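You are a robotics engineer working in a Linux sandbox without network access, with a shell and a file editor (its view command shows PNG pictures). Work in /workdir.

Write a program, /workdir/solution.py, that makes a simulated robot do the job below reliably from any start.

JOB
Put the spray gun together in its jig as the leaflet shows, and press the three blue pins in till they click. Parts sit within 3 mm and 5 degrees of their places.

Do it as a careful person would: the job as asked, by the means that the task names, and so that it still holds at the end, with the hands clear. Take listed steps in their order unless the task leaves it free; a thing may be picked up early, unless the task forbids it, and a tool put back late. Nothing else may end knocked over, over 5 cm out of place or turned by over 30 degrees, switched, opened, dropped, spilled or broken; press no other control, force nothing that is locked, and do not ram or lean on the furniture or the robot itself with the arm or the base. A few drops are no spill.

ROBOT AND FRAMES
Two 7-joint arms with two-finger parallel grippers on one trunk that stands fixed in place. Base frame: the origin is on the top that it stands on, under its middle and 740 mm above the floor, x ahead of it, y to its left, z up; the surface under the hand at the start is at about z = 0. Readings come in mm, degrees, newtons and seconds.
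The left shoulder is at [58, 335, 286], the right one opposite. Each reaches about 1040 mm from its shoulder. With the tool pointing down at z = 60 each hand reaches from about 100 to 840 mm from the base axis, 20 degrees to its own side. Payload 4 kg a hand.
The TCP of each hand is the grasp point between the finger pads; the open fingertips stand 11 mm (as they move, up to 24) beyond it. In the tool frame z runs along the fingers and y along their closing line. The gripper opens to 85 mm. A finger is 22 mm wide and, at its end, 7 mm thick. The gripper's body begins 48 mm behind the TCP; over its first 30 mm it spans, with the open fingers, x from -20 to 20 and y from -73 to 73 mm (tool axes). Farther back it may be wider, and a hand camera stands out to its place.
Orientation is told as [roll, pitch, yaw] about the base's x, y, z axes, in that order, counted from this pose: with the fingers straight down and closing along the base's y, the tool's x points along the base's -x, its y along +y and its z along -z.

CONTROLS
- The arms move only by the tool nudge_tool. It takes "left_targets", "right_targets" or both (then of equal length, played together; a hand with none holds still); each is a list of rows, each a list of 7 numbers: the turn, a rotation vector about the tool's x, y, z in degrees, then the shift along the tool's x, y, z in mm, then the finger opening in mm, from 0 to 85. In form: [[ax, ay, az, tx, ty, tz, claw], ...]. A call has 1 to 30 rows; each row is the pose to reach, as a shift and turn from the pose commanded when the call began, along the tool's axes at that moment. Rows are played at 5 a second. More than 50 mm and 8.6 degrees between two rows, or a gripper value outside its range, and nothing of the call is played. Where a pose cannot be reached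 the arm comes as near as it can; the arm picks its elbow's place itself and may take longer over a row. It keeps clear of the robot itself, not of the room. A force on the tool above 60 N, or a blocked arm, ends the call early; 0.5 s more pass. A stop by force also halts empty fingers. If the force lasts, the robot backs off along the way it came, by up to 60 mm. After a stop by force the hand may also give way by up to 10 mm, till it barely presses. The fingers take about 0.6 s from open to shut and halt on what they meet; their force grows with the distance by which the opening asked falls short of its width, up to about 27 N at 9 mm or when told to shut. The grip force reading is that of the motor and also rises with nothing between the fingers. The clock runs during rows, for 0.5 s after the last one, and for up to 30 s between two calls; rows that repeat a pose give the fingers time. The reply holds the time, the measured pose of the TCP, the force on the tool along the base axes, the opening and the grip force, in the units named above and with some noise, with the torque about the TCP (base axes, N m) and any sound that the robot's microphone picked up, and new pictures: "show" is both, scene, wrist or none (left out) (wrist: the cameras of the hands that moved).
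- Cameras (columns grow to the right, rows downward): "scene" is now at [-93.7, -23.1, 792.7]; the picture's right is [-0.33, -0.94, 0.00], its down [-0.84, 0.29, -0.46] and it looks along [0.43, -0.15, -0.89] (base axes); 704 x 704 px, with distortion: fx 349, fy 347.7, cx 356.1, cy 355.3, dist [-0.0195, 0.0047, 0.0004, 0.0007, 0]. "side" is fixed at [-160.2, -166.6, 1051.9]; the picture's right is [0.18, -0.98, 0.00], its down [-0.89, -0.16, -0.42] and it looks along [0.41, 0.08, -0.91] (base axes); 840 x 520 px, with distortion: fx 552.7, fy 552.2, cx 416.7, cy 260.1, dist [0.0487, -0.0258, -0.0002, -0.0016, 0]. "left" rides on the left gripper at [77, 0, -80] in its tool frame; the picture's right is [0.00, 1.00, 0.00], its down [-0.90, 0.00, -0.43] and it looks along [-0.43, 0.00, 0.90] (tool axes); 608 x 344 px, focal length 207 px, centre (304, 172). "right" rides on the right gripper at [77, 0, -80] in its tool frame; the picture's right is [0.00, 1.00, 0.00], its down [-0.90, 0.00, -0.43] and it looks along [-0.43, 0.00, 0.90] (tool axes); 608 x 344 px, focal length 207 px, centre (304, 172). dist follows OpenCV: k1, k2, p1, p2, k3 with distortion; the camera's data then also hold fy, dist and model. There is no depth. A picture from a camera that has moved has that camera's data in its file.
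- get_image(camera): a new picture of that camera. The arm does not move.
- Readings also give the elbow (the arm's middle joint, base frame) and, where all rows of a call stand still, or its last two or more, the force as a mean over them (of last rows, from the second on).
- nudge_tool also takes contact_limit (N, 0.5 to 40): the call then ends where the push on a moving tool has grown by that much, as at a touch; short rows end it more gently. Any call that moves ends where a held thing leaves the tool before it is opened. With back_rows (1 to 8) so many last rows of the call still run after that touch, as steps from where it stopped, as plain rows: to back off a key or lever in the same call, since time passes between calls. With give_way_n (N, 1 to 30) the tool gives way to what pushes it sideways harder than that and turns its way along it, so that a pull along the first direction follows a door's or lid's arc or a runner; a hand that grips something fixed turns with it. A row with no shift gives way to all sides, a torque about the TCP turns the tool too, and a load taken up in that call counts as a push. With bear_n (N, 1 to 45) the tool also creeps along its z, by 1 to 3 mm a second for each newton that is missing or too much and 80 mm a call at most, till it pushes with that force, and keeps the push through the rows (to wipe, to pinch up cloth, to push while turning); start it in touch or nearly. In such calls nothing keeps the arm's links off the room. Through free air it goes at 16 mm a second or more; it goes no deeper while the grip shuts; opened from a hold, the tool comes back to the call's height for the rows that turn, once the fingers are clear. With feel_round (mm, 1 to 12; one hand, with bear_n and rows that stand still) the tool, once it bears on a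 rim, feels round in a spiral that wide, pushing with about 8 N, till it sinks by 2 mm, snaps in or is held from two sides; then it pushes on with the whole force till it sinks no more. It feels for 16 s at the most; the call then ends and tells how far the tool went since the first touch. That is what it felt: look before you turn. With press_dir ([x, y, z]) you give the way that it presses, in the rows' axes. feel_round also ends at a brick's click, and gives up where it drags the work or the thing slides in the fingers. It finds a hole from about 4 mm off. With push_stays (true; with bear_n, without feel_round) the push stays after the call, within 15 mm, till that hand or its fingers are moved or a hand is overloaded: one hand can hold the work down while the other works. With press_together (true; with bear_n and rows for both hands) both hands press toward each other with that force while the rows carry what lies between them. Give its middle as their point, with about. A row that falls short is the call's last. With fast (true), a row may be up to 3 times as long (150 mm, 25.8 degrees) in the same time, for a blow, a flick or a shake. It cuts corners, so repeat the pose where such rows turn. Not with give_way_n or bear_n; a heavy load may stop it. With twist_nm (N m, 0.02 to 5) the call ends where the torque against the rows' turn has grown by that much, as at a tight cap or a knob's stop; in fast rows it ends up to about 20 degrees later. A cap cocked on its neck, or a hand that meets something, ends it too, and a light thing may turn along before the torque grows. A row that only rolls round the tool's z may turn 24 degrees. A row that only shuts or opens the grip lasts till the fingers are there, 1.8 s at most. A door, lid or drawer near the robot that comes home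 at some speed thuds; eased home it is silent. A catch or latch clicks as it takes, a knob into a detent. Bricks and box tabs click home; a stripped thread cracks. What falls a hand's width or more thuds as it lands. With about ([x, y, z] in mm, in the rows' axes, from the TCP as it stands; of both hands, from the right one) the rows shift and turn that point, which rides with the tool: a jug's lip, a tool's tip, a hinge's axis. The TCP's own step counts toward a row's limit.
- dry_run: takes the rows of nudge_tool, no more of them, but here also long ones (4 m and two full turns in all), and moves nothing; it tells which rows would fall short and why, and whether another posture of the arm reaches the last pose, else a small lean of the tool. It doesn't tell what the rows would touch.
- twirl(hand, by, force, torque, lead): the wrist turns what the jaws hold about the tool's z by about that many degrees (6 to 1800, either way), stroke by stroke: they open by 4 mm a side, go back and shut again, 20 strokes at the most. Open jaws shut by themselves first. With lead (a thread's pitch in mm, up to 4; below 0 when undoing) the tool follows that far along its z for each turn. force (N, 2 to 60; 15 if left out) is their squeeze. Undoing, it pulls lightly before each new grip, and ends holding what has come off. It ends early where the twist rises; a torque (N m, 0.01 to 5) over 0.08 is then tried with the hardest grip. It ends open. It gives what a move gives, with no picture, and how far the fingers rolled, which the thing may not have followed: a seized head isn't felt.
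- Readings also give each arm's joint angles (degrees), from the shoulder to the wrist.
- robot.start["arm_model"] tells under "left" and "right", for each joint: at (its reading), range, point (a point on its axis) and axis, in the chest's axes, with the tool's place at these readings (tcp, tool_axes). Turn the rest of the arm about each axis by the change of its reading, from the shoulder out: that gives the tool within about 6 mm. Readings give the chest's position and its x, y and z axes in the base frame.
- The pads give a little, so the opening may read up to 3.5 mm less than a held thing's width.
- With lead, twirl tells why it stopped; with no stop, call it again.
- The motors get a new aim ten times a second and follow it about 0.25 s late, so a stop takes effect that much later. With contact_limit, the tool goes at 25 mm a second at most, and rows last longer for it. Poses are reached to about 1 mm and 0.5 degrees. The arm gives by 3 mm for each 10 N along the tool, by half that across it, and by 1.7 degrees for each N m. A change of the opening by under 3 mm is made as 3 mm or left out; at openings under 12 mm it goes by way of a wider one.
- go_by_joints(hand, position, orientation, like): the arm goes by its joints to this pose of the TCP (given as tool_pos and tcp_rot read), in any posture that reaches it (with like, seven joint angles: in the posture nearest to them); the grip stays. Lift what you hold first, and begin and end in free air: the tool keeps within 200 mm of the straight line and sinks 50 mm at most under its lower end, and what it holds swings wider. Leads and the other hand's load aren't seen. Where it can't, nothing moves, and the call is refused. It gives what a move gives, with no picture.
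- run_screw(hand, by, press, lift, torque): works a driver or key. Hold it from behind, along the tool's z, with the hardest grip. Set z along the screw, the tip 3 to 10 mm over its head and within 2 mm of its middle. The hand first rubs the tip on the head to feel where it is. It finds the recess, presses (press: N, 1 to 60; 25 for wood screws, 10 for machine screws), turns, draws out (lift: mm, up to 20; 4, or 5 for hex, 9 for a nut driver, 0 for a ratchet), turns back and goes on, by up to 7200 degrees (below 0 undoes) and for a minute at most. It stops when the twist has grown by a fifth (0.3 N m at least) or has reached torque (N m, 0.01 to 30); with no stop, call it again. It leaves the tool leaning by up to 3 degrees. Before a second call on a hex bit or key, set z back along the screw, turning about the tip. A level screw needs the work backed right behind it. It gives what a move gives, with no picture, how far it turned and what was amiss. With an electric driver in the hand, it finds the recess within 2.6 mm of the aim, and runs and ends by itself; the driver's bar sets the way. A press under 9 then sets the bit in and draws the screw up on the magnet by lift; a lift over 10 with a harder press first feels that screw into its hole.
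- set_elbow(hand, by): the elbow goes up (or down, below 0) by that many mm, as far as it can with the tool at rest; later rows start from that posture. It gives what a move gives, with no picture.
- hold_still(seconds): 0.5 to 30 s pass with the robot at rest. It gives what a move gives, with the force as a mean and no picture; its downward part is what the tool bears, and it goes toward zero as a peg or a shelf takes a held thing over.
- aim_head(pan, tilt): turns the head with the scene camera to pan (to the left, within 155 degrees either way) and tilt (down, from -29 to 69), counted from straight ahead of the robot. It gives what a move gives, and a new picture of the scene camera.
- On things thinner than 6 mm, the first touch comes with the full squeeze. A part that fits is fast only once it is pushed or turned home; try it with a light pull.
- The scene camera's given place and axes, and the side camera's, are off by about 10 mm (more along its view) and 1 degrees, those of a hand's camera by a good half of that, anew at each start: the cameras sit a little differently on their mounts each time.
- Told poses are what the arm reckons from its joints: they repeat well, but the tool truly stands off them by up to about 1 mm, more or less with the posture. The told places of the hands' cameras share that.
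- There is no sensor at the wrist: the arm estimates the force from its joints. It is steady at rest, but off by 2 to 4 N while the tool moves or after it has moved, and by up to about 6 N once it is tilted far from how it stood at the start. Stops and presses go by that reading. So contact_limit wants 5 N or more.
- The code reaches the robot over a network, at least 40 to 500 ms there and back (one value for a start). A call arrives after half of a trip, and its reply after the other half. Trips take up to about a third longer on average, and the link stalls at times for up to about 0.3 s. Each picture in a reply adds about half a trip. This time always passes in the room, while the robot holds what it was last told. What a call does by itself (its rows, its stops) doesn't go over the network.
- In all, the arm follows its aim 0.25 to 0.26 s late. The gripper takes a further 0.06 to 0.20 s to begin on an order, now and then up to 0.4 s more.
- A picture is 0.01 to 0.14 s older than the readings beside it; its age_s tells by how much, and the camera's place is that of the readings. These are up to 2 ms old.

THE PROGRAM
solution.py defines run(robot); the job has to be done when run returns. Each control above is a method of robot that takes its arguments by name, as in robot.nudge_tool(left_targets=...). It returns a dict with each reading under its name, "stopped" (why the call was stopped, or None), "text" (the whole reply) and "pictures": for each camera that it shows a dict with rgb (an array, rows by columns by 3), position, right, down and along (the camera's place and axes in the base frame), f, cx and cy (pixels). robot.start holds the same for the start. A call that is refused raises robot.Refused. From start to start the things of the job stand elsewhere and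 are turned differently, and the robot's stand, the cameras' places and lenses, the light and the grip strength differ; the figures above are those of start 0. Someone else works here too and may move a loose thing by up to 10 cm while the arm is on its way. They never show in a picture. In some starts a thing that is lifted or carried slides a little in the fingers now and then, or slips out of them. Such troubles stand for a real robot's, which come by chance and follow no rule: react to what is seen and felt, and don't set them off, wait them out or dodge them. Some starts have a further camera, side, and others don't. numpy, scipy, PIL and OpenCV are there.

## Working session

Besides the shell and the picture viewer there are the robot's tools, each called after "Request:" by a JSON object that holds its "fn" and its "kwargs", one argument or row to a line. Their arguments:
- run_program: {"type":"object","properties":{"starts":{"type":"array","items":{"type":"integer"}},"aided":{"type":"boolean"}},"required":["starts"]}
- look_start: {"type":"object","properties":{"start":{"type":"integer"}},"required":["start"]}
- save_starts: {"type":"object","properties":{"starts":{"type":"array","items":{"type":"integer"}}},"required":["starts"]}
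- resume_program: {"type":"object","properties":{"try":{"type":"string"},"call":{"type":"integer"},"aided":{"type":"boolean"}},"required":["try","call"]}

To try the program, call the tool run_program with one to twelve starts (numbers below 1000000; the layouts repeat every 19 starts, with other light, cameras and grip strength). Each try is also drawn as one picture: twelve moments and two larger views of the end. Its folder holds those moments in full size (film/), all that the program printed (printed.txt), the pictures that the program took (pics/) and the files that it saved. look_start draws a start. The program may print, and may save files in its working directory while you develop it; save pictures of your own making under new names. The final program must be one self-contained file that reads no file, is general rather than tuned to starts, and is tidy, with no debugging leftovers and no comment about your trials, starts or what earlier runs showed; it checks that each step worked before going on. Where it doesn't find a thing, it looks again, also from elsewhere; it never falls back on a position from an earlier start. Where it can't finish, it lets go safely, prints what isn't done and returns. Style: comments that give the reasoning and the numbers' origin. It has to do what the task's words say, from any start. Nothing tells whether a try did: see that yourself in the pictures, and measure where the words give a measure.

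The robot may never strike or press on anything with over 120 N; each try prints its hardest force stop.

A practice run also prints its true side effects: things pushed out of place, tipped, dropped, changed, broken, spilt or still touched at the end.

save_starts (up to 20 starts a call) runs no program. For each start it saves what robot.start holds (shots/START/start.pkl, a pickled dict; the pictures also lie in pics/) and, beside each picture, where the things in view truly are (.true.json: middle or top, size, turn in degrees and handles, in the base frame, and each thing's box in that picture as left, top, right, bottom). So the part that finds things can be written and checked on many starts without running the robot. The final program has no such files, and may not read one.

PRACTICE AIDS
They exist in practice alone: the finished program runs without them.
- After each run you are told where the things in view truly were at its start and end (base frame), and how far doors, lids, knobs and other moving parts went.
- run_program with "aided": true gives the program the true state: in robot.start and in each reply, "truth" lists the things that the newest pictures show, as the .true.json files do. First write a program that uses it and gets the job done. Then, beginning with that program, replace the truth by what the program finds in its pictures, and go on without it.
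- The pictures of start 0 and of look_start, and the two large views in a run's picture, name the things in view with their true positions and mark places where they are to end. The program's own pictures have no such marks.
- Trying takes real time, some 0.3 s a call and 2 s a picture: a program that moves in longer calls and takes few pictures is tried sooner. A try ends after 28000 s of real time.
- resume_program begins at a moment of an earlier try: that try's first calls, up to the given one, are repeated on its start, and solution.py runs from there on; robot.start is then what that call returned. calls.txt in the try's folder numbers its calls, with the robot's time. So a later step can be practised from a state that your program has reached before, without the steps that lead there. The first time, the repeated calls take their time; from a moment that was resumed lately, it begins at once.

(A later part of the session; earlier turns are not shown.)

View /workdir/tmp/a.png

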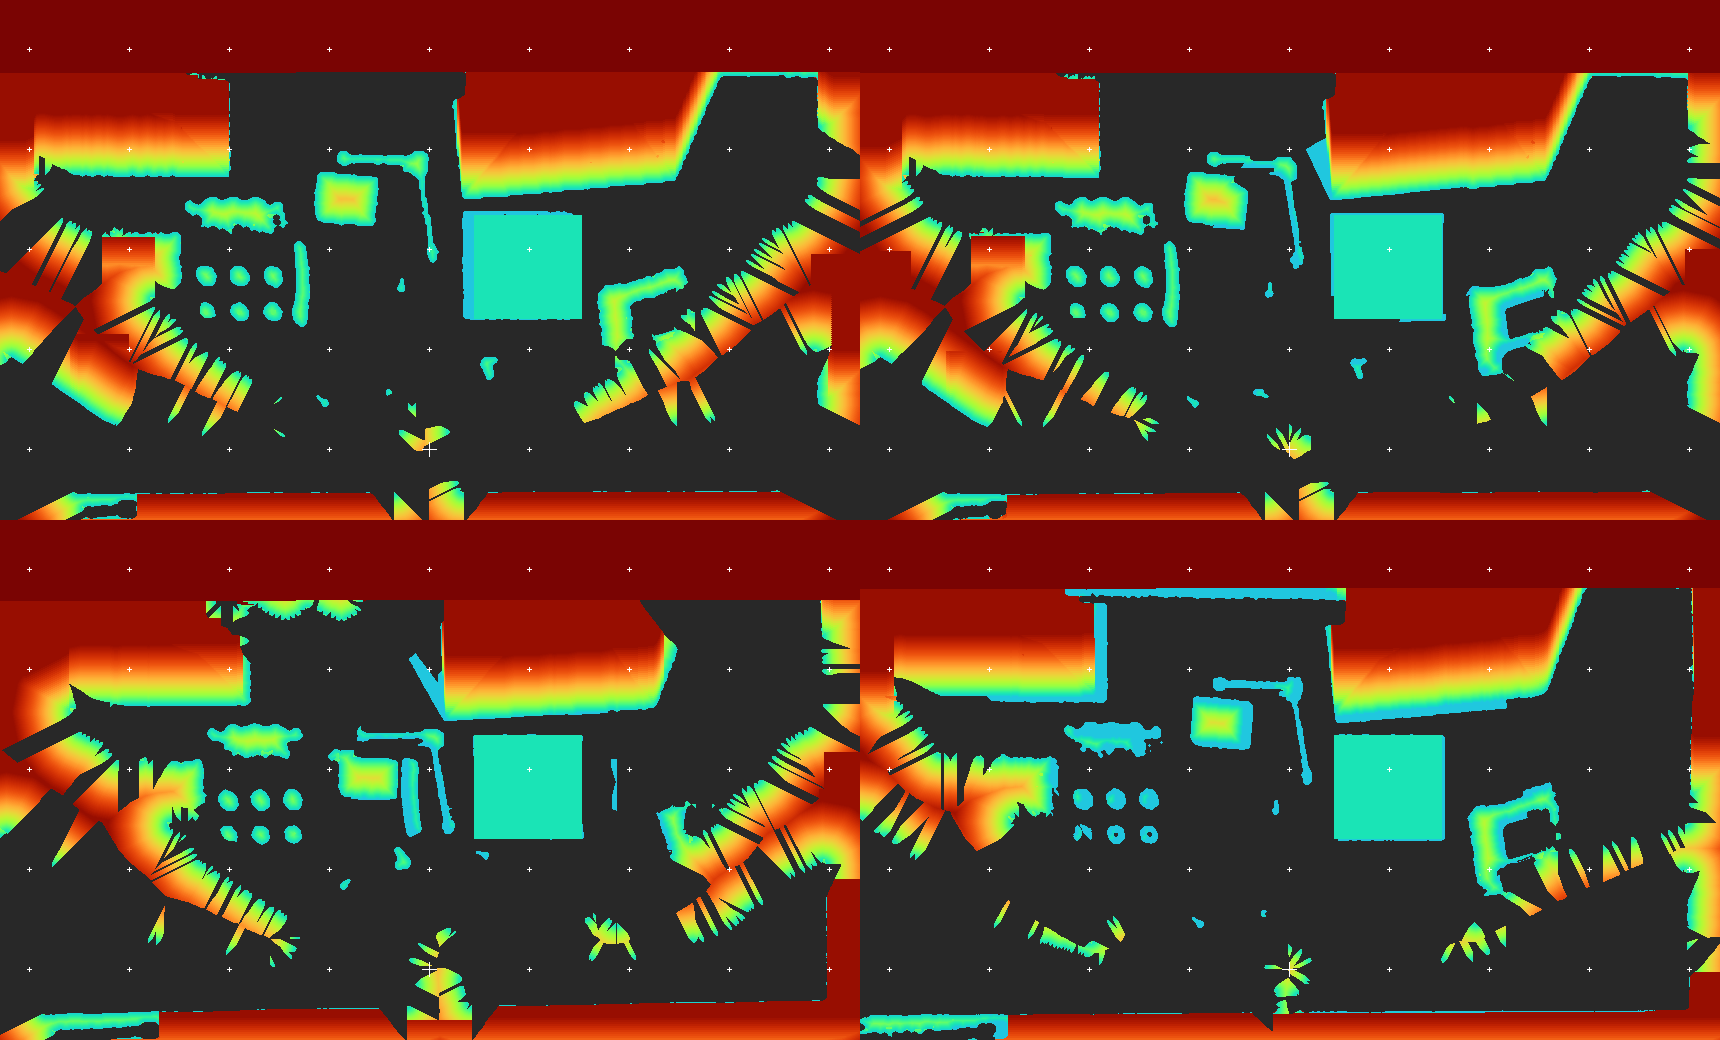

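```bash
cd /workdir; ls; ls src dev; wc -l src/*.py; cat src/a_head.py src/b_vision.py
```

```text
dev
pics
runs
shots
solution.py
src
start0
tmp
dev:
base0.py
build.py
bundle.py
cal0.py
env.py
fit2.py
fitparts.py
geo.py
hooks.py
kin0.py
shapes0.py
show.py
t_cal.py
t_map.py
t_pock.py
t_search.py
t_spr.py
vw.py
x1.py
x2.py

src:
a_head.py
b_vision.py
c_parts.py
d_body.py
e_room.py
f_arm.py
g_grips.py
h_station.py
i_find.py
j_job.py
   65 src/a_head.py
  253 src/b_vision.py
   98 src/c_parts.py
  123 src/d_body.py
  117 src/e_room.py
  190 src/f_arm.py
   71 src/g_grips.py
  198 src/h_station.py
  130 src/i_find.py
  212 src/j_job.py
 1457 total
import collections
import functools
import itertools

import cv2
import numpy as np
from scipy import ndimage
from scipy.spatial.transform import Rotation

# ----------------------------------------------------------------------------
# Frames.  A pose is a 4 x 4 matrix; lengths are mm and angles degrees.
# ----------------------------------------------------------------------------

UP = np.array([0.0, 0.0, 1.0])
DOWN = np.diag([-1.0, 1.0, -1.0, 1.0])  # the tool at roll, pitch, yaw = 0


def frame(shift=(0, 0, 0), turn=(0, 0, 0)):
    """The pose with this shift and this rotation vector."""
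    pose = np.eye(4)
    pose[:3, :3] = cv2.Rodrigues(np.radians(np.array(turn, float)))[0]
    pose[:3, 3] = shift
    return pose


def flat(x, y, yaw=0.0, z=0.0):
    """A level pose."""
    return frame((x, y, z), (0, 0, yaw))


def inverse(pose):
    back = np.eye(4)
    back[:3, :3] = pose[:3, :3].T
    back[:3, 3] = -pose[:3, :3].T @ pose[:3, 3]
    return back


def carry(pose, points):
    """Points of the pose's frame, in the outer frame."""
    return np.asarray(points, float) @ pose[:3, :3].T + pose[:3, 3]


def shifted(pose, by):
    """The pose moved along the outer frame's axes."""
    return frame(by) @ pose


def turn_of(pose):
    return Rotation.from_matrix(pose[:3, :3]).as_rotvec(degrees=True)


def yaw_of(pose):
    return float(np.degrees(np.arctan2(pose[1, 0], pose[0, 0])))


def apart(a, b):
    """The distance and the angle between two poses."""
    step = inverse(a) @ b
    return float(np.linalg.norm(step[:3, 3])), float(np.linalg.norm(turn_of(step)))


def unit(v):
    return v / np.maximum(np.linalg.norm(v, axis=-1, keepdims=True), 1e-9)


# ----------------------------------------------------------------------------
# Pictures, and the fit of a known shape to the edges in them.
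# ----------------------------------------------------------------------------

BENCH_RGB = np.array([100.0, 120.0, 100.0])


class Camera:
    """A pinhole with OpenCV's distortion; size is the picture's (columns, rows)."""

    def __init__(self, pose, f, centre, size, dist=None):
        self.pose, self.f, self.centre, self.size, self.dist = pose, f, centre, size, dist

    @property
    def eye(self):
        return self.pose[:3, 3]

    def depth(self, points):
        return (points - self.eye) @ self.pose[:3, 2]

    def project(self, points):
        local = (points - self.eye) @ self.pose[:3, :3]
        p = local[..., :2] / np.maximum(local[..., 2:], 1.0)
        if self.dist is not None:
            k1, k2, p1, p2, k3 = self.dist
            p = np.clip(p, -1.6, 1.6)  # outside the picture the polynomial folds back
            x, y = p[..., 0], p[..., 1]
            r2 = x * x + y * y
            k = 1 + r2 * (k1 + r2 * (k2 + r2 * k3))
            p = np.stack([x * k + 2 * p1 * x * y + p2 * (r2 + 2 * x * x),
                          y * k + 2 * p2 * x * y + p1 * (r2 + 2 * y * y)], -1)
        return np.clip(p * self.f + self.centre, -2e4, 2e4)

    def on_plane(self, pixels, z):
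        """Where these pixels' rays meet the level z; far away for rays that miss it."""
        p = (np.asarray(pixels, float) - self.centre) / self.f
        if self.dist is not None:
            p = cv2.undistortPoints(p.reshape(-1, 1, 2), np.eye(3),
                                    np.array(self.dist)).reshape(p.shape)
        rays = p @ self.pose[:3, :2].T + self.pose[:3, 2]
        return self.eye + rays * (z - self.eye[2]) / np.minimum(rays[..., 2:], -1e-3)

    def inside(self, pixels, margin=3):
        return ((pixels > margin) & (pixels < self.size - 1 - margin)).all(-1)

    def mask(self, shape, pose):
        """The pixels that the shape covers."""
        covered = np.zeros(self.size[::-1], np.uint8)
        for piece in shape.pieces:
            corners = carry(pose, piece)
            if self.depth(corners).max() > 0:
                corners = np.int32(np.round(self.project(corners) * 16))
                cv2.fillConvexPoly(covered, cv2.convexHull(corners), 1, shift=4)
        for rings in shape.faces:
            rings = [np.int32(np.round(self.project(carry(pose, r)) * 16)) for r in rings]
            cv2.fillPoly(covered, rings, 1, shift=4)
        return covered


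def told_pose(picture):
    axes = np.array([picture["right"], picture["down"], picture["along"]], float).T
    return frame(picture["position"], Rotation.from_matrix(axes).as_rotvec(degrees=True))


class View(Camera):
    """A picture, with the pose of its camera; gains takes out the colour cast."""

    def __init__(self, picture, pose, gains=1.0):
        self.rgb = np.float32(picture["rgb"][..., :3] * gains)
        # The told centre counts from the picture's corner, OpenCV's from a pixel's middle.
        super().__init__(pose, np.array([picture["f"], picture.get("fy") or picture["f"]]),
                         np.array([picture["cx"], picture["cy"]]) - 0.5,
                         np.array(self.rgb.shape[1::-1]), picture.get("dist"))
        self.hidden = np.zeros(self.rgb.shape[:2], np.uint8)  # where the robot is in the way

    def colours(self):
        """The classes of pixels.  Logs of ratios don't change in a shadow; 0 is the bench."""
        rgb = cv2.GaussianBlur(self.rgb, (0, 0), 0.6)
        log = np.log(rgb + 6) - np.log(BENCH_RGB + 6)
        red, blue, light = log[..., 0] - log[..., 1], log[..., 2] - log[..., 1], rgb.mean(2)
        green = red + 0.3 * blue < 0.07  # daylight trades a little red for blue
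        brass = (red < 0.5) & (blue < -0.35)
        # A spring's turns are thin, bright and grey, and 7 px apart at the most.
        turns = (morph(log[..., 2], cv2.MORPH_TOPHAT, 7) > 0.22) & (abs(red - blue) < 0.4) & (light > 60)
        return {name: np.float32(pixels) for name, pixels in {
            "bench": green & (abs(blue - red) < 0.28) & (red > -0.15) & (light > 20),
            "red": (red > 0.55) & (blue > -0.2),
            "blue": blue - red > 0.35,
            "yellow": brass,
            "metal": np.maximum(brass, 0.7 * ~green),  # brass, with steel as a weaker sign
            "wood": (red > 0.24) & (red < 0.5) & (blue > -0.38) & (blue < -0.05),
            "dark": ~green & (light < 95) & (abs(red - blue) < 0.22),
            "white": ~green & (light > 110) & (abs(red - blue) < 0.25),
            "coil": morph(morph(turns, cv2.MORPH_CLOSE, 9), cv2.MORPH_OPEN, 5),
        }.items()}

    def seen(self, points):
        """The pixels of these points, and which of them are in open view."""
        pixels = self.project(points)
        free = sample(self.hidden, pixels, cv2.INTER_NEAREST) == 0
        return pixels, free & self.inside(pixels) & (self.depth(points) > 0)


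def colour_gains(picture):
    """The factors that turn this camera's green of the bench into BENCH_RGB."""
    view = View(picture, told_pose(picture))
    ahead = box(np.arange(100, 600, 8), np.arange(-300, 300, 8), (0,))
    pixels, seen = view.seen(ahead)
    rgb = sample(cv2.blur(view.rgb, (5, 5)), pixels[seen]) + 3
    green = np.log(rgb[:, 1]) - np.log(rgb[:, ::2]).mean(1)
    return BENCH_RGB / (np.median(rgb[green >= min(0.12, np.quantile(green, 0.8))], 0) - 3)


def morph(image, operation, size):
    return cv2.morphologyEx(np.float32(image), operation,
                            cv2.getStructuringElement(cv2.MORPH_ELLIPSE, (size, size)))


def sample(image, pixels, how=cv2.INTER_LINEAR):
    """The image at an array of pixel places."""
    if not pixels.size:
        return np.zeros(pixels.shape[:-1] + image.shape[2:], image.dtype)
    grid = np.float32(pixels).reshape(len(pixels), -1, 2)
    values = cv2.remap(image, grid, None, how, borderMode=cv2.BORDER_REPLICATE)
    return values.reshape(pixels.shape[:-1] + image.shape[2:])


def outline(view, shape, pose, spacing=2.5):
    """Points of the shape on its silhouette, with the outward normals in the picture."""
    points, normals = [], []
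    for piece in shape.pieces:
        pixels = view.project(carry(pose, piece))
        hull = cv2.convexHull(np.float32(pixels), returnPoints=False).ravel()
        after = np.roll(hull, -1)
        sides = pixels[after] - pixels[hull]
        lengths = np.linalg.norm(sides, axis=1)
        ends = np.cumsum(lengths)
        along = np.arange(spacing / 2, min(ends[-1], 3000), spacing)
        k = np.searchsorted(ends, along)
        share = (1 - (ends[k] - along) / lengths[k])[:, None]
        points.append(piece[hull[k]] * (1 - share) + piece[after[k]] * share)
        normals.append(unit(sides[k])[:, ::-1] * [1, -1])
    points, normals = np.vstack(points), np.vstack(normals)
    pixels = view.project(carry(pose, points))
    # What counts is an edge with the shape on one side only, for 3 px each way.
    own = view.mask(shape, pose)
    keep = view.inside(pixels)
    for step, wanted in ((1.6, 0), (3.0, 0), (-1.2, 1)):
        keep &= sample(own, pixels + step * normals, cv2.INTER_NEAREST) == wanted
    return points[keep], normals[keep]


def find_edges(image, tint, pixels, normals, reach):
    """The strongest step along each normal, to a tenth of a pixel, and its height.

    The step is a fall of rgb @ tint going outward, or with no tint any change of colour.
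    """
    steps = np.arange(-reach - 1.5, reach + 1.6, 0.5)
    line = pixels[:, None] + steps[:, None] * normals[:, None]
    beside = (normals[:, ::-1] * [1, -1])[:, None]
    rgb = sum(sample(image, line + k * beside, cv2.INTER_CUBIC) for k in (-1, 0, 1)) / 3
    fall = (rgb[:, :-4] + rgb[:, 1:-3] - rgb[:, 3:-1] - rgb[:, 4:]) / 2
    fall = np.linalg.norm(fall, axis=2) if tint is None else fall @ tint
    best = np.argmax(fall[:, 1:-1], axis=1) + 1
    a, b, c = (fall[np.arange(len(best)), best + k] for k in (-1, 0, 1))
    vertex = np.clip(0.5 * (a - c) / np.minimum(a - 2 * b + c, -1e-6), -1, 1)
    offset = steps[2:-2][best] + 0.5 * vertex
    return pixels + offset[:, None] * normals, np.where((b >= a) & (b >= c), b, 0)


def fit(targets, sigma, reaches=(6, 4, 2.5, 2, 2)):
    """Least-squares fit of shapes to the edges of their pictures.

    A target is (view, shape, place, hidden): place(x) is the shape's pose for the
    unknowns x, which start at zero and stray by about sigma; hidden masks pixels
    that must not be used.  Returns x and, for each target, the number of silhouette
    points in sight and the share of them that lie within a pixel of an edge.
    """
    sigma = np.array(sigma, float)
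    x = np.zeros(len(sigma))
    for reach in reaches:
        matches = []
        for view, shape, place, hidden in targets:
            pose = place(x)
            points, normals = outline(view, shape, pose)
            pixels = view.project(carry(pose, points))
            free = sample(hidden, pixels, cv2.INTER_NEAREST) == 0
            points, normals, pixels = points[free], normals[free], pixels[free]
            edges, height = find_edges(view.rgb, shape.tint, pixels, normals, reach)
            good = height > shape.least_step
            matches.append((points[good], normals[good], edges[good], len(points)))

        def misses(x):
            return [((view.project(carry(place(x), points)) - edges) * normals).sum(1)
                    for (view, _, place, _), (points, normals, edges, _) in zip(targets, matches)]

        now = np.concatenate(misses(x))
        slope = np.stack([(np.concatenate(misses(x + 0.01 * e)) - now) / 0.01
                          for e in np.eye(len(x))], 1)
        step = np.zeros(len(x))
        for scale in reach * np.array([1, 0.5, 0.3, 0.2, 0.2]):
            # Neighbouring points share their errors, so each counts as 0.6 px unsure.
            weight = 1 / (1 + ((now + slope @ step) / scale) ** 2) ** 2 / 0.6 ** 2
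            normal = slope.T @ (slope * weight[:, None]) + np.diag(sigma ** -2)
            step = -np.linalg.solve(normal, slope.T @ (weight * now) + x / sigma ** 2)
        x = x + step
    counts = [match[3] for match in matches]
    shares = [float((np.abs(m) < 1).sum() / max(n, 1)) for m, n in zip(misses(x), counts)]
    return x, counts, shares


def search(view, shape, rest, backdrop="bench", wanted=lambda spot: True):
    """Where the shape may lie as in the pose rest, by its colour: (score, pose), best first.

    Round each blob of the colour, the picture is redrawn as if the camera looked straight
    down, so that the shape's image only shifts as it moves, and matched in every heading.
    The score is the share of the image that has the colour, times the share of a narrow
    ring round it that is backdrop (None: any other colour).  What is out of sight counts
    as 0.35.
    """
    corners = carry(rest, shape.corners)
    middle = (corners.min(0) + corners.max(0)) / 2
    extent = np.linalg.norm((corners - middle)[:, :2], axis=1).max()
    colour = view.colours[shape.colour] * (1 - view.hidden)
    backdrop = view.colours[backdrop] if backdrop else 1 - view.colours[shape.colour]
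    _, _, stats, centres = cv2.connectedComponentsWithStats(np.uint8(colour))
    finds = []
    for area, spot in zip(stats[1:, 4], view.on_plane(centres[1:], middle[2])):
        height, far = view.eye[2] - spot[2], np.linalg.norm(spot - view.eye)
        area *= (view.depth(spot) / view.f[0]) ** 2 * view.depth(spot) / height
        if not 0.07 < area / shape.area < 6 or far > min(3 * height, 1400) or not wanted(spot):
            continue
        cell = (extent + 10 * far / height) / 30
        plan = Camera(frame(view.eye, (180, 0, 0)), height / cell,
                      65 - (spot - view.eye)[:2] * [1, -1] / cell, np.array([131, 131]))
        pixels, seen = view.seen(plan.on_plane(np.dstack(np.mgrid[:131, :131][::-1]), spot[2]))
        own, behind = (np.float32(np.where(seen, sample(image, pixels), 0.35))
                       for image in (colour, backdrop))
        if (behind[35:96, 35:96] > 0.5).mean() < 0.08:
            continue
        best = []
        for yaw in range(0, 360, 8):
            pose = flat(*spot[:2], yaw) @ frame(-middle * [1, 1, 0]) @ rest
            image = np.float32(plan.mask(shape, pose)[30:101, 30:101])
            inner, outer = (cv2.dilate(image, np.ones((k, k))) for k in (3, 7))
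            ring = outer - inner
            score = (cv2.matchTemplate(own, image / image.sum(), cv2.TM_CCORR)
                     * cv2.matchTemplate(behind, ring / ring.sum(), cv2.TM_CCORR))
            _, top, _, (column, row) = cv2.minMaxLoc(score)
            best.append((top, shifted(pose, ((column - 30) * cell, (30 - row) * cell, 0))))
        finds.append(max(best, key=lambda find: find[0]))
    return sorted(finds, key=lambda find: -find[0])
```

```bash
cd /workdir; cat src/c_parts.py src/d_body.py src/e_room.py
```

```text
# ----------------------------------------------------------------------------
# The kit.  Sizes are measured from hand-camera pictures of the parts.  Each part's
# frame is parallel to the gun's when it is in place: the muzzle points along -x,
# the grip hangs along -y, z = 0 is the bench and the origin the jig's middle.
# ----------------------------------------------------------------------------


class Shape:
    """A union of convex pieces, each given by its corners, and of flat faces.

    colour names its class of pixels; rgb @ tint falls by least_step or more at its edge.
    """

    def __init__(self, pieces, colour=None, tint=None, least_step=8, faces=()):
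        self.pieces, self.faces = pieces, faces
        self.colour, self.least_step = colour, least_step
        self.tint = None if tint is None else np.float32(tint)
        self.corners = np.vstack(pieces)
        self.middle = (self.corners.min(0) + self.corners.max(0)) / 2

    def area(self):
        """Seen from above, in square mm."""
        above = Camera(frame((0, 0, 1e4), (180, 0, 0)), 1e4, 250, np.array([500, 500]))
        return float(above.mask(self, np.eye(4)).sum())


def lift(xy, z):
    return np.c_[xy, np.full(len(xy), z)]


def circle(x, y, radius):
    angles = np.arange(20) * np.pi / 10
    return np.c_[x + radius * np.cos(angles), y + radius * np.sin(angles)]


def bar(a, b, radius, z0, z1):
    """An upright bar with round ends at a and b."""
    rim = np.vstack([circle(*a, radius), circle(*b, radius)])
    return np.vstack([lift(rim, z0), lift(rim, z1)])


def box(xs, ys, zs):
    return np.array([(x, y, z) for x in xs for y in ys for z in zs], float)


def rod(x, y, heading, profile):
    """A level turned piece from (x, y, 0) on; profile holds (distance, radius)."""
    rings = [np.c_[np.full(20, along), circle(0, 0, radius)] for along, radius in profile]
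    return carry(flat(x, y, heading), np.vstack(rings))


def slab(polygons, profile, *look):
    """A plate with windows; profile holds (inset of the edge, z)."""
    def inset(corners, by):
        normals = unit(np.roll(corners, -1, 0) - corners)[:, ::-1] * [-1, 1]
        mitre = normals + np.roll(normals, 1, 0)
        return corners + by * mitre / (mitre * normals).sum(1)[:, None]

    faces = [[lift(inset(p, by), z) for p in polygons] for by, z in profile]
    walls = [np.array([face[j][i] for face in faces for i in (k - 1, k)])
             for j, p in enumerate(polygons) for k in range(len(p))]
    return Shape(walls, *look, faces=faces)


OUTLINE = np.array([(-92.9, 89.0), (-92.5, 47.5), (-62.6, 45.1), (-51.9, 32.2), (-34.2, -67.1),
                    (-15.6, -91.5), (51.9, -91.5), (95.1, -82.3), (71.4, 30.4), (75.0, 75.1),
                    (59.0, 91.2)])
WINDOW = np.array([(-39.2, 28.3), (26.8, 28.3), (46.5, -67.6), (-22.2, -67.6)])
POCKET = np.array([(-33.2, 48.7), (-8.3, 48.7), (-8.3, 61.5), (-33.2, 61.5)])  # 14.5 high
CATCH_POST, TRIGGER_POST = (35.2, -79.0), (1.2, 42.4)
PIN_HOLES = [(-72.9, 58.1), (63.2, 63.3), (79.1, -67.0)]
FLOOR, RIM, TOP = 10.0, 20.0, 34.0  # the shell's floor and rim; the tops of posts and cover

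PLATE = Shape([box((-106.7, 106.7), (-102.7, 102.7), (0, 6))], "white", (1, 0, 0), 20)
SHELL = slab([OUTLINE, WINDOW], [(2.5, 6), (0, 8.5), (0, RIM)], "dark", (-1, -1, -1), 60)
GUN = slab([OUTLINE, WINDOW], [(2.5, 6), (0, 8.5), (0, 31.5), (2.5, TOP)], "dark", (-1, -1, -1), 60)
COVER = slab([OUTLINE, WINDOW], [(0, 0), (0, 11.5), (2.5, 14)], "dark", (0.8, -2, 0.8), 10)
LABEL = Shape([box((-50.7, 20.6), (64.7, 81.3), (14,))], "white", (1, 1, 1), 60)
CATCH = Shape([bar((0, 0), (0, 0), 7.1, 0, 19), bar((0, 0), (-4.6, 26), 4.5, 0.5, 18.5),
               bar((0, 0), (-17, 0), 4, 0.5, 18.5)], "yellow", (1, 0, -1), 20)
BLADE = [(0, 14), (0, 0), (-4, -37.5), (-2.2, -81.4), (2.7, -119.2)]
TRIGGER = Shape([bar((0, 0), (0, 0), 8.5, 0, 19)]
                + [bar(a, b, 6, 0, 19) for a, b in zip(BLADE, BLADE[1:])], "red", (1, -1, 0), 20)
# The valve's origin is the middle of its brass block, a pin's the top of its head.
TUBES = [(-137.9, 8.5, 180.0), (25.8, -164.35, -80.2)]
BRASS = Shape([box((-13.5, 13.5), (-14.7, 14.7), (-9.4, 9.4))]
              + [rod(*end, profile) for end in TUBES for profile in
                 ([(0, 8.4), (1, 9.35), (7.4, 9.35), (8.4, 8.4)],
                  [(8.4, 7.1), (18.4, 7.1), (19.4, 6.1)])], "yellow", (1, 0, -1), 20)
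PIPES = Shape([rod(*end, [(-length, 6), (0, 6)]) for end, length in zip(TUBES, (125, 152))])
VALVE = Shape(BRASS.pieces + PIPES.pieces, "metal")
PIN = Shape([rod(0, 0, 0, [(0, 4.35), (1.4, 5.75), (9, 5.75)]),
             rod(0, 0, 0, [(5, 2.4), (25, 2.4), (26.8, 1.2)])], "blue", (-1, 0, 1), 15)
BLOCK = Shape([box((-54.75, 54.75), (-37.75, 37.75), (0, 20))], "wood", (1, -0.75, 0), 12)
SPRING = Shape([rod(0, 0, 0, [(-11.5, 4.8), (11.5, 4.8)])], "coil")  # as it shows; it is 25 x 11


# ----------------------------------------------------------------------------
# The robot's body: the gripper's shape, and the arm's kinematics.
# ----------------------------------------------------------------------------

LENS = frame((77, 0, -80), (0, -25.5, 0)) @ flat(0, 0, 90)  # the hand camera, as it is told
# Balls (x, y, z, radius) round the stand's foot, its bracket and its pole, which leans back.
STAND = np.array([(0, 0, 20, 45), (35, 0, 75, 34)]
                 + [(-0.25 * z, 0, 70 + z, 26) for z in range(0, 560, 25)], float)


def tip_beyond(opening):
    """How far the fingertips stand beyond the TCP: from 11 mm open to 24 mm shut."""
    return 24 - 13 * (max(opening, 0) / 85) ** 2.3


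def fingers(opening):
    """The pads (22 x 7 x 37.5 mm) and the links behind them, in the tool frame."""
    half, tip = max(opening, 0) / 2, tip_beyond(opening)
    pieces = []
    for side in (1, -1):
        pieces.append(box((-11, 11), side * (half + np.array([0, 7])), (tip - 37.5, tip)))
        pieces.append(box((-10, 10), side * (half + np.array([3, 12])), (tip - 37.5, tip - 9)))
        pieces.append(np.vstack([
            box((-14, 14), side * (half + np.array([0, 15])), (tip - 37.5,)),
            box((-20, 20), side * np.array([0, min(half + 52, 73)]), (-78,)),
            box((-20, 20), side * np.array([half / 2, min(half + 45, 73)]), (-48,))]))
    return Shape(pieces)


@functools.lru_cache
def hand_points(opening):
    """Points on the skin of the fingers, the gripper's body and the camera, in the tool frame."""
    def cage(xs, ys, zs, step):
        axes = [np.linspace(a, b, int(abs(b - a) / step) + 2) for a, b in (xs, ys, zs)]
        return box(*axes)

    half, tip = opening / 2, tip_beyond(opening)
    points = [cage((45, 95), (-50, 50), (-110, -70), 22), cage((-32, 32), (-32, 32), (-85, -85), 22)]
    for side in (1, -1):
        points.append(cage((-11, 11), side * (half + np.array([0, 7])), (tip, tip), 4))
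        points.append(cage((-11, 11), side * (half + np.array([0, 7])), (tip - 30, tip - 10), 12))
        points.append(cage((-14, 14), [side * (half + 15)] * 2, [tip - 37.5] * 2, 15))
        points.append(cage((-20, 20), (0, side * min(half + 48, 73)), (-78, -48), 31))
    return np.unique(np.vstack(points), axis=0)


def balls_shape(balls):
    """Rows of (x, y, z, radius) as a Shape."""
    rays = box(*[(-1, 0, 1)] * 3)
    return Shape([ball[:3] + ball[3] * unit(rays) for ball in balls])


class Chain:
    """An arm as a ball joint, an elbow and a ball joint; good to about 10 mm.

    Its seven joints turn about z, y, z, y, z, y, z; the signs are those of arm_model's axes.
    """

    SIGNS = {"left": [-1, 1, 1, 1, 1, 1, 1], "right": [1, 1, -1, 1, -1, 1, -1]}
    SWIVELS = np.radians(np.arange(-80, 81, 10))  # of the elbow, from its highest place

    def __init__(self, start, side):
        model = start["arm_model"][side]
        points = np.array(model["point"] + [model["tcp"]]) + start["chest position"]
        self.shoulder = np.array([*points[0, :2], points[1, 2]])
        self.links = np.linalg.norm(np.diff(points[1::2], axis=0), axis=1)
        self.low, self.high = np.array(model["range"]).T
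        self.signs = np.array(self.SIGNS[side])
        self.column = np.array([(*self.shoulder[:2], z, 52) for z in range(20, 300, 45)])

    def forward(self, joints):
        """For rows of joint angles: the tool's poses, and balls round the moving links."""
        angles = np.atleast_2d(joints) * self.signs
        upper = Rotation.from_euler("ZYZ", angles[:, :3], degrees=True)
        lower = upper * Rotation.from_euler("Y", angles[:, 3:4], degrees=True)
        hand = lower * Rotation.from_euler("ZYZ", angles[:, 4:] + [0, 0, 180], degrees=True)
        at, balls = np.tile(self.shoulder, (len(angles), 1)), []
        # Balls stand so far along each link; the last 110 mm are the gripper's.
        for link, length, spots, radius in zip(
                (upper, lower, hand), self.links,
                (np.arange(0, 1, 0.125), np.arange(0, 1, 0.15), np.arange(0, 0.65, 0.16)),
                (52, 48, 42)):
            step = link.apply(UP) * length
            balls += [np.c_[at + share * step, np.full(len(at), radius)] for share in spots]
            at = at + step
        poses = np.tile(np.eye(4), (len(at), 1, 1))
        poses[:, :3, :3], poses[:, :3, 3] = hand.as_matrix(), at
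        return poses, np.stack(balls, 1)

    def postures(self, pose):
        """The joint angles that give this pose, for each swivel; none if it is too far."""
        upper, lower, hand = self.links
        span = pose[:3, 3] - hand * pose[:3, 2] - self.shoulder
        length = np.linalg.norm(span)
        bend = (length ** 2 - upper ** 2 - lower ** 2) / (2 * upper * lower)
        if abs(bend) >= 1:
            return np.zeros((0, 7))
        along = span / length
        above = unit(UP - along * along[2])
        foot = (upper ** 2 - lower ** 2 + length ** 2) / (2 * length)
        elbows = foot * along + np.sqrt(upper ** 2 - foot ** 2) * (
            np.outer(np.cos(self.SWIVELS), above)
            + np.outer(np.sin(self.SWIVELS), np.cross(along, above)))
        hinge = unit(np.cross(elbows, span))
        first, second = (np.stack([np.cross(hinge, z), hinge, z], 2)
                         for z in (unit(elbows), unit(span - elbows)))

        def euler(m):
            return [np.arctan2(m[:, 1, 2], m[:, 0, 2]), np.arccos(np.clip(m[:, 2, 2], -1, 1)),
                    np.arctan2(m[:, 2, 1], -m[:, 2, 0])]

        wrist = second.transpose(0, 2, 1) @ (pose[:3, :3] * [-1, -1, 1])
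        angles = [*euler(first), np.full(len(elbows), np.arccos(bend)), *euler(wrist)]
        return np.degrees(angles).T * self.signs

    def body(self, joints):
        """Balls round the whole arm, with its gripper and camera."""
        (pose,), (balls,) = self.forward(joints)
        hand = np.array([(0, 35, -60, 45), (0, -35, -60, 45), (0, 35, -10, 35), (0, -35, -10, 35),
                         (65, 25, -95, 40), (65, -25, -95, 40)], float)
        return np.vstack([self.column, balls, np.c_[carry(pose, hand[:, :3]), hand[:, 3]]])


# ----------------------------------------------------------------------------
# What is in the way: a map of the bench, and heights over it.
# ----------------------------------------------------------------------------

LOOSE = 22.0  # no loose part is higher; one may have been put anywhere
CELL = 2.0
CORNER = np.array([-220.0, -860.0])  # the map spans both arms' reach
GRID = box(np.arange(CORNER[0], 1100, CELL), np.arange(CORNER[1], 860, CELL), (0,))
GRID = GRID.reshape(660, 860, 3)


def cells(points, size=CELL):
    """The map's rows and columns under these points."""
    index = np.round((np.asarray(points)[..., :2] - CORNER) / size).astype(int)
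    last = np.array(GRID.shape[:2]) * CELL // size - 1
    return tuple(np.moveaxis(np.clip(index, 0, last.astype(int)), -1, 0))


def footprint(shape, pose, margin):
    """The cells under the shape's convex hull, and within margin of it."""
    covered = np.zeros(GRID.shape[:2], np.uint8)
    hull = cv2.convexHull(np.int32(np.stack(cells(carry(pose, shape.corners))[::-1], 1)))
    cv2.fillConvexPoly(covered, hull, 1)
    cv2.polylines(covered, [hull], True, 1, 1 + int(2 * margin / CELL))
    return covered > 0


def distance_to(chosen):
    return CELL * cv2.distanceTransform(np.uint8(~chosen), cv2.DIST_L2, 5)


class Bench:
    """Which cells have been seen, which were green when last seen, and which ever were.

    A picture also shows as taken the cells that lie behind a thing.  So only cells that
    were never green can hold something tall; on the others a loose part may lie.
    """

    def __init__(self):
        self.seen, self.bare, self.low = np.zeros((3, *GRID.shape[:2]), bool)

    def take_in(self, view, radius=np.inf, without=None):
        """Enter a picture, within radius of its camera; without masks a thing to leave out."""
        green = view.colours["bench"]
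        if without is not None:
            green = np.maximum(green, cv2.dilate(without, np.ones((7, 7))))
        near = np.linalg.norm(GRID[..., :2] - view.eye[:2], axis=2) < radius
        window = np.ix_(near.any(1), near.any(0))
        pixels, seen = view.seen(GRID[window])
        bare = cv2.medianBlur(np.uint8(sample(green, pixels) > 0.5), 3) > 0
        # The robot's mask is rough: what isn't green just beside it may be the robot too.
        seen &= near[window] & (bare | (sample(cv2.dilate(view.hidden, np.ones((41, 41))), pixels) == 0))
        self.bare[window] = np.where(seen, bare, self.bare[window])
        self.low[window] |= seen & bare
        self.seen[window] |= seen

    def heights(self, jig, slabs):
        """The greatest likely height of each cell; slabs holds (shape, pose, height).

        A thing is taken to be as high as a loose part at its edge, and to rise from there
        by 2.1 in 1, as a leaflet on its stand does, to a little above the leaflet's 265 mm.
        What is over 100 mm wide rises from its front edge alone: a leaflet's sides are
        sheer.  Cells never seen take after the nearest seen one.  A wall may stand where
        the bench ends behind the jig.
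        """
        low = morph(self.low, cv2.MORPH_OPEN, 7) > 0  # a print has green specks
        for shape, pose, _ in slabs:
            low |= footprint(shape, pose, 24)
        inward = distance_to(low)
        tall = distance_to(self.seen & ~low) < inward
        wide = cv2.morphologyEx(np.uint8(tall), cv2.MORPH_OPEN, np.ones((51, 51)))
        run, depth = wide.copy(), np.zeros_like(inward)
        for step in range(4, 128, 4):
            shift = np.c_[np.eye(2), step / CELL * jig[1::-1, 1]]
            run &= cv2.warpAffine(wide, shift, wide.shape[::-1], flags=cv2.INTER_NEAREST)
            depth += 4 * run
        heights = np.where(tall, np.minimum(LOOSE + 2.1 * np.maximum(inward, depth), 280), 0)
        heights = np.where(self.bare, 0, np.maximum(heights, LOOSE * self.seen))
        for shape, pose, height in slabs:
            heights[footprint(shape, pose, 0)] = height
        across, behind = np.moveaxis((GRID[..., :2] - jig[:2, 3]) @ jig[:2, :2], -1, 0)
        heights[behind > np.quantile(behind[low & (abs(across) < 700)], 0.995)] = 2000
        return np.float32(np.where(tall & self.bare, cv2.dilate(heights, np.ones((9, 9))), heights))


class Room:
    """Heights with the fixed parts of the robot, given as balls, standing on them."""

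    def __init__(self, heights, balls, floor):
        heights = np.maximum(heights, np.float32(floor))
        for ball in balls[np.argsort(balls[:, 2] + balls[:, 3])]:
            if ball[2] + ball[3] > heights[cells(ball)]:
                row, column = map(int, cells(ball))
                cv2.circle(heights, (column, row), int(ball[3] / CELL), ball[2] + ball[3], -1)
        self.close = cv2.dilate(heights, np.ones((3, 3)))
        self.wide = cv2.dilate(heights, np.ones((13, 13)))
        self.wide[self.wide > 0] += 8
        # The lowest place for the middle of a link 55 mm in radius, on a 10 mm grid.
        square = 55.0 ** 2 - ((10 * np.mgrid[-5:6, -5:6]) ** 2).sum(0)
        self.under_links = ndimage.grey_dilation(
            self.close[::5, ::5], footprint=square > 0, structure=np.sqrt(np.abs(square)))

    def rub(self, points):
        """About the number of points inside things, plus a little for those near them.

        A loose part may be brushed aside; points that meet anything higher count fivefold.
        """
        where, z = cells(points), points[..., 2]
        inside, near = ((np.clip(heights[where] - z, 0, 6) * np.where(z > 30, 5, 1)).sum(-1) / 6
                        for heights in (self.close, self.wide))
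        return inside + 0.01 * near

    def headroom(self, balls):
        """How far the lowest of each row of balls is above what is under it."""
        return (balls[..., 2] - self.under_links[cells(balls, 10)]).min(-1)
```

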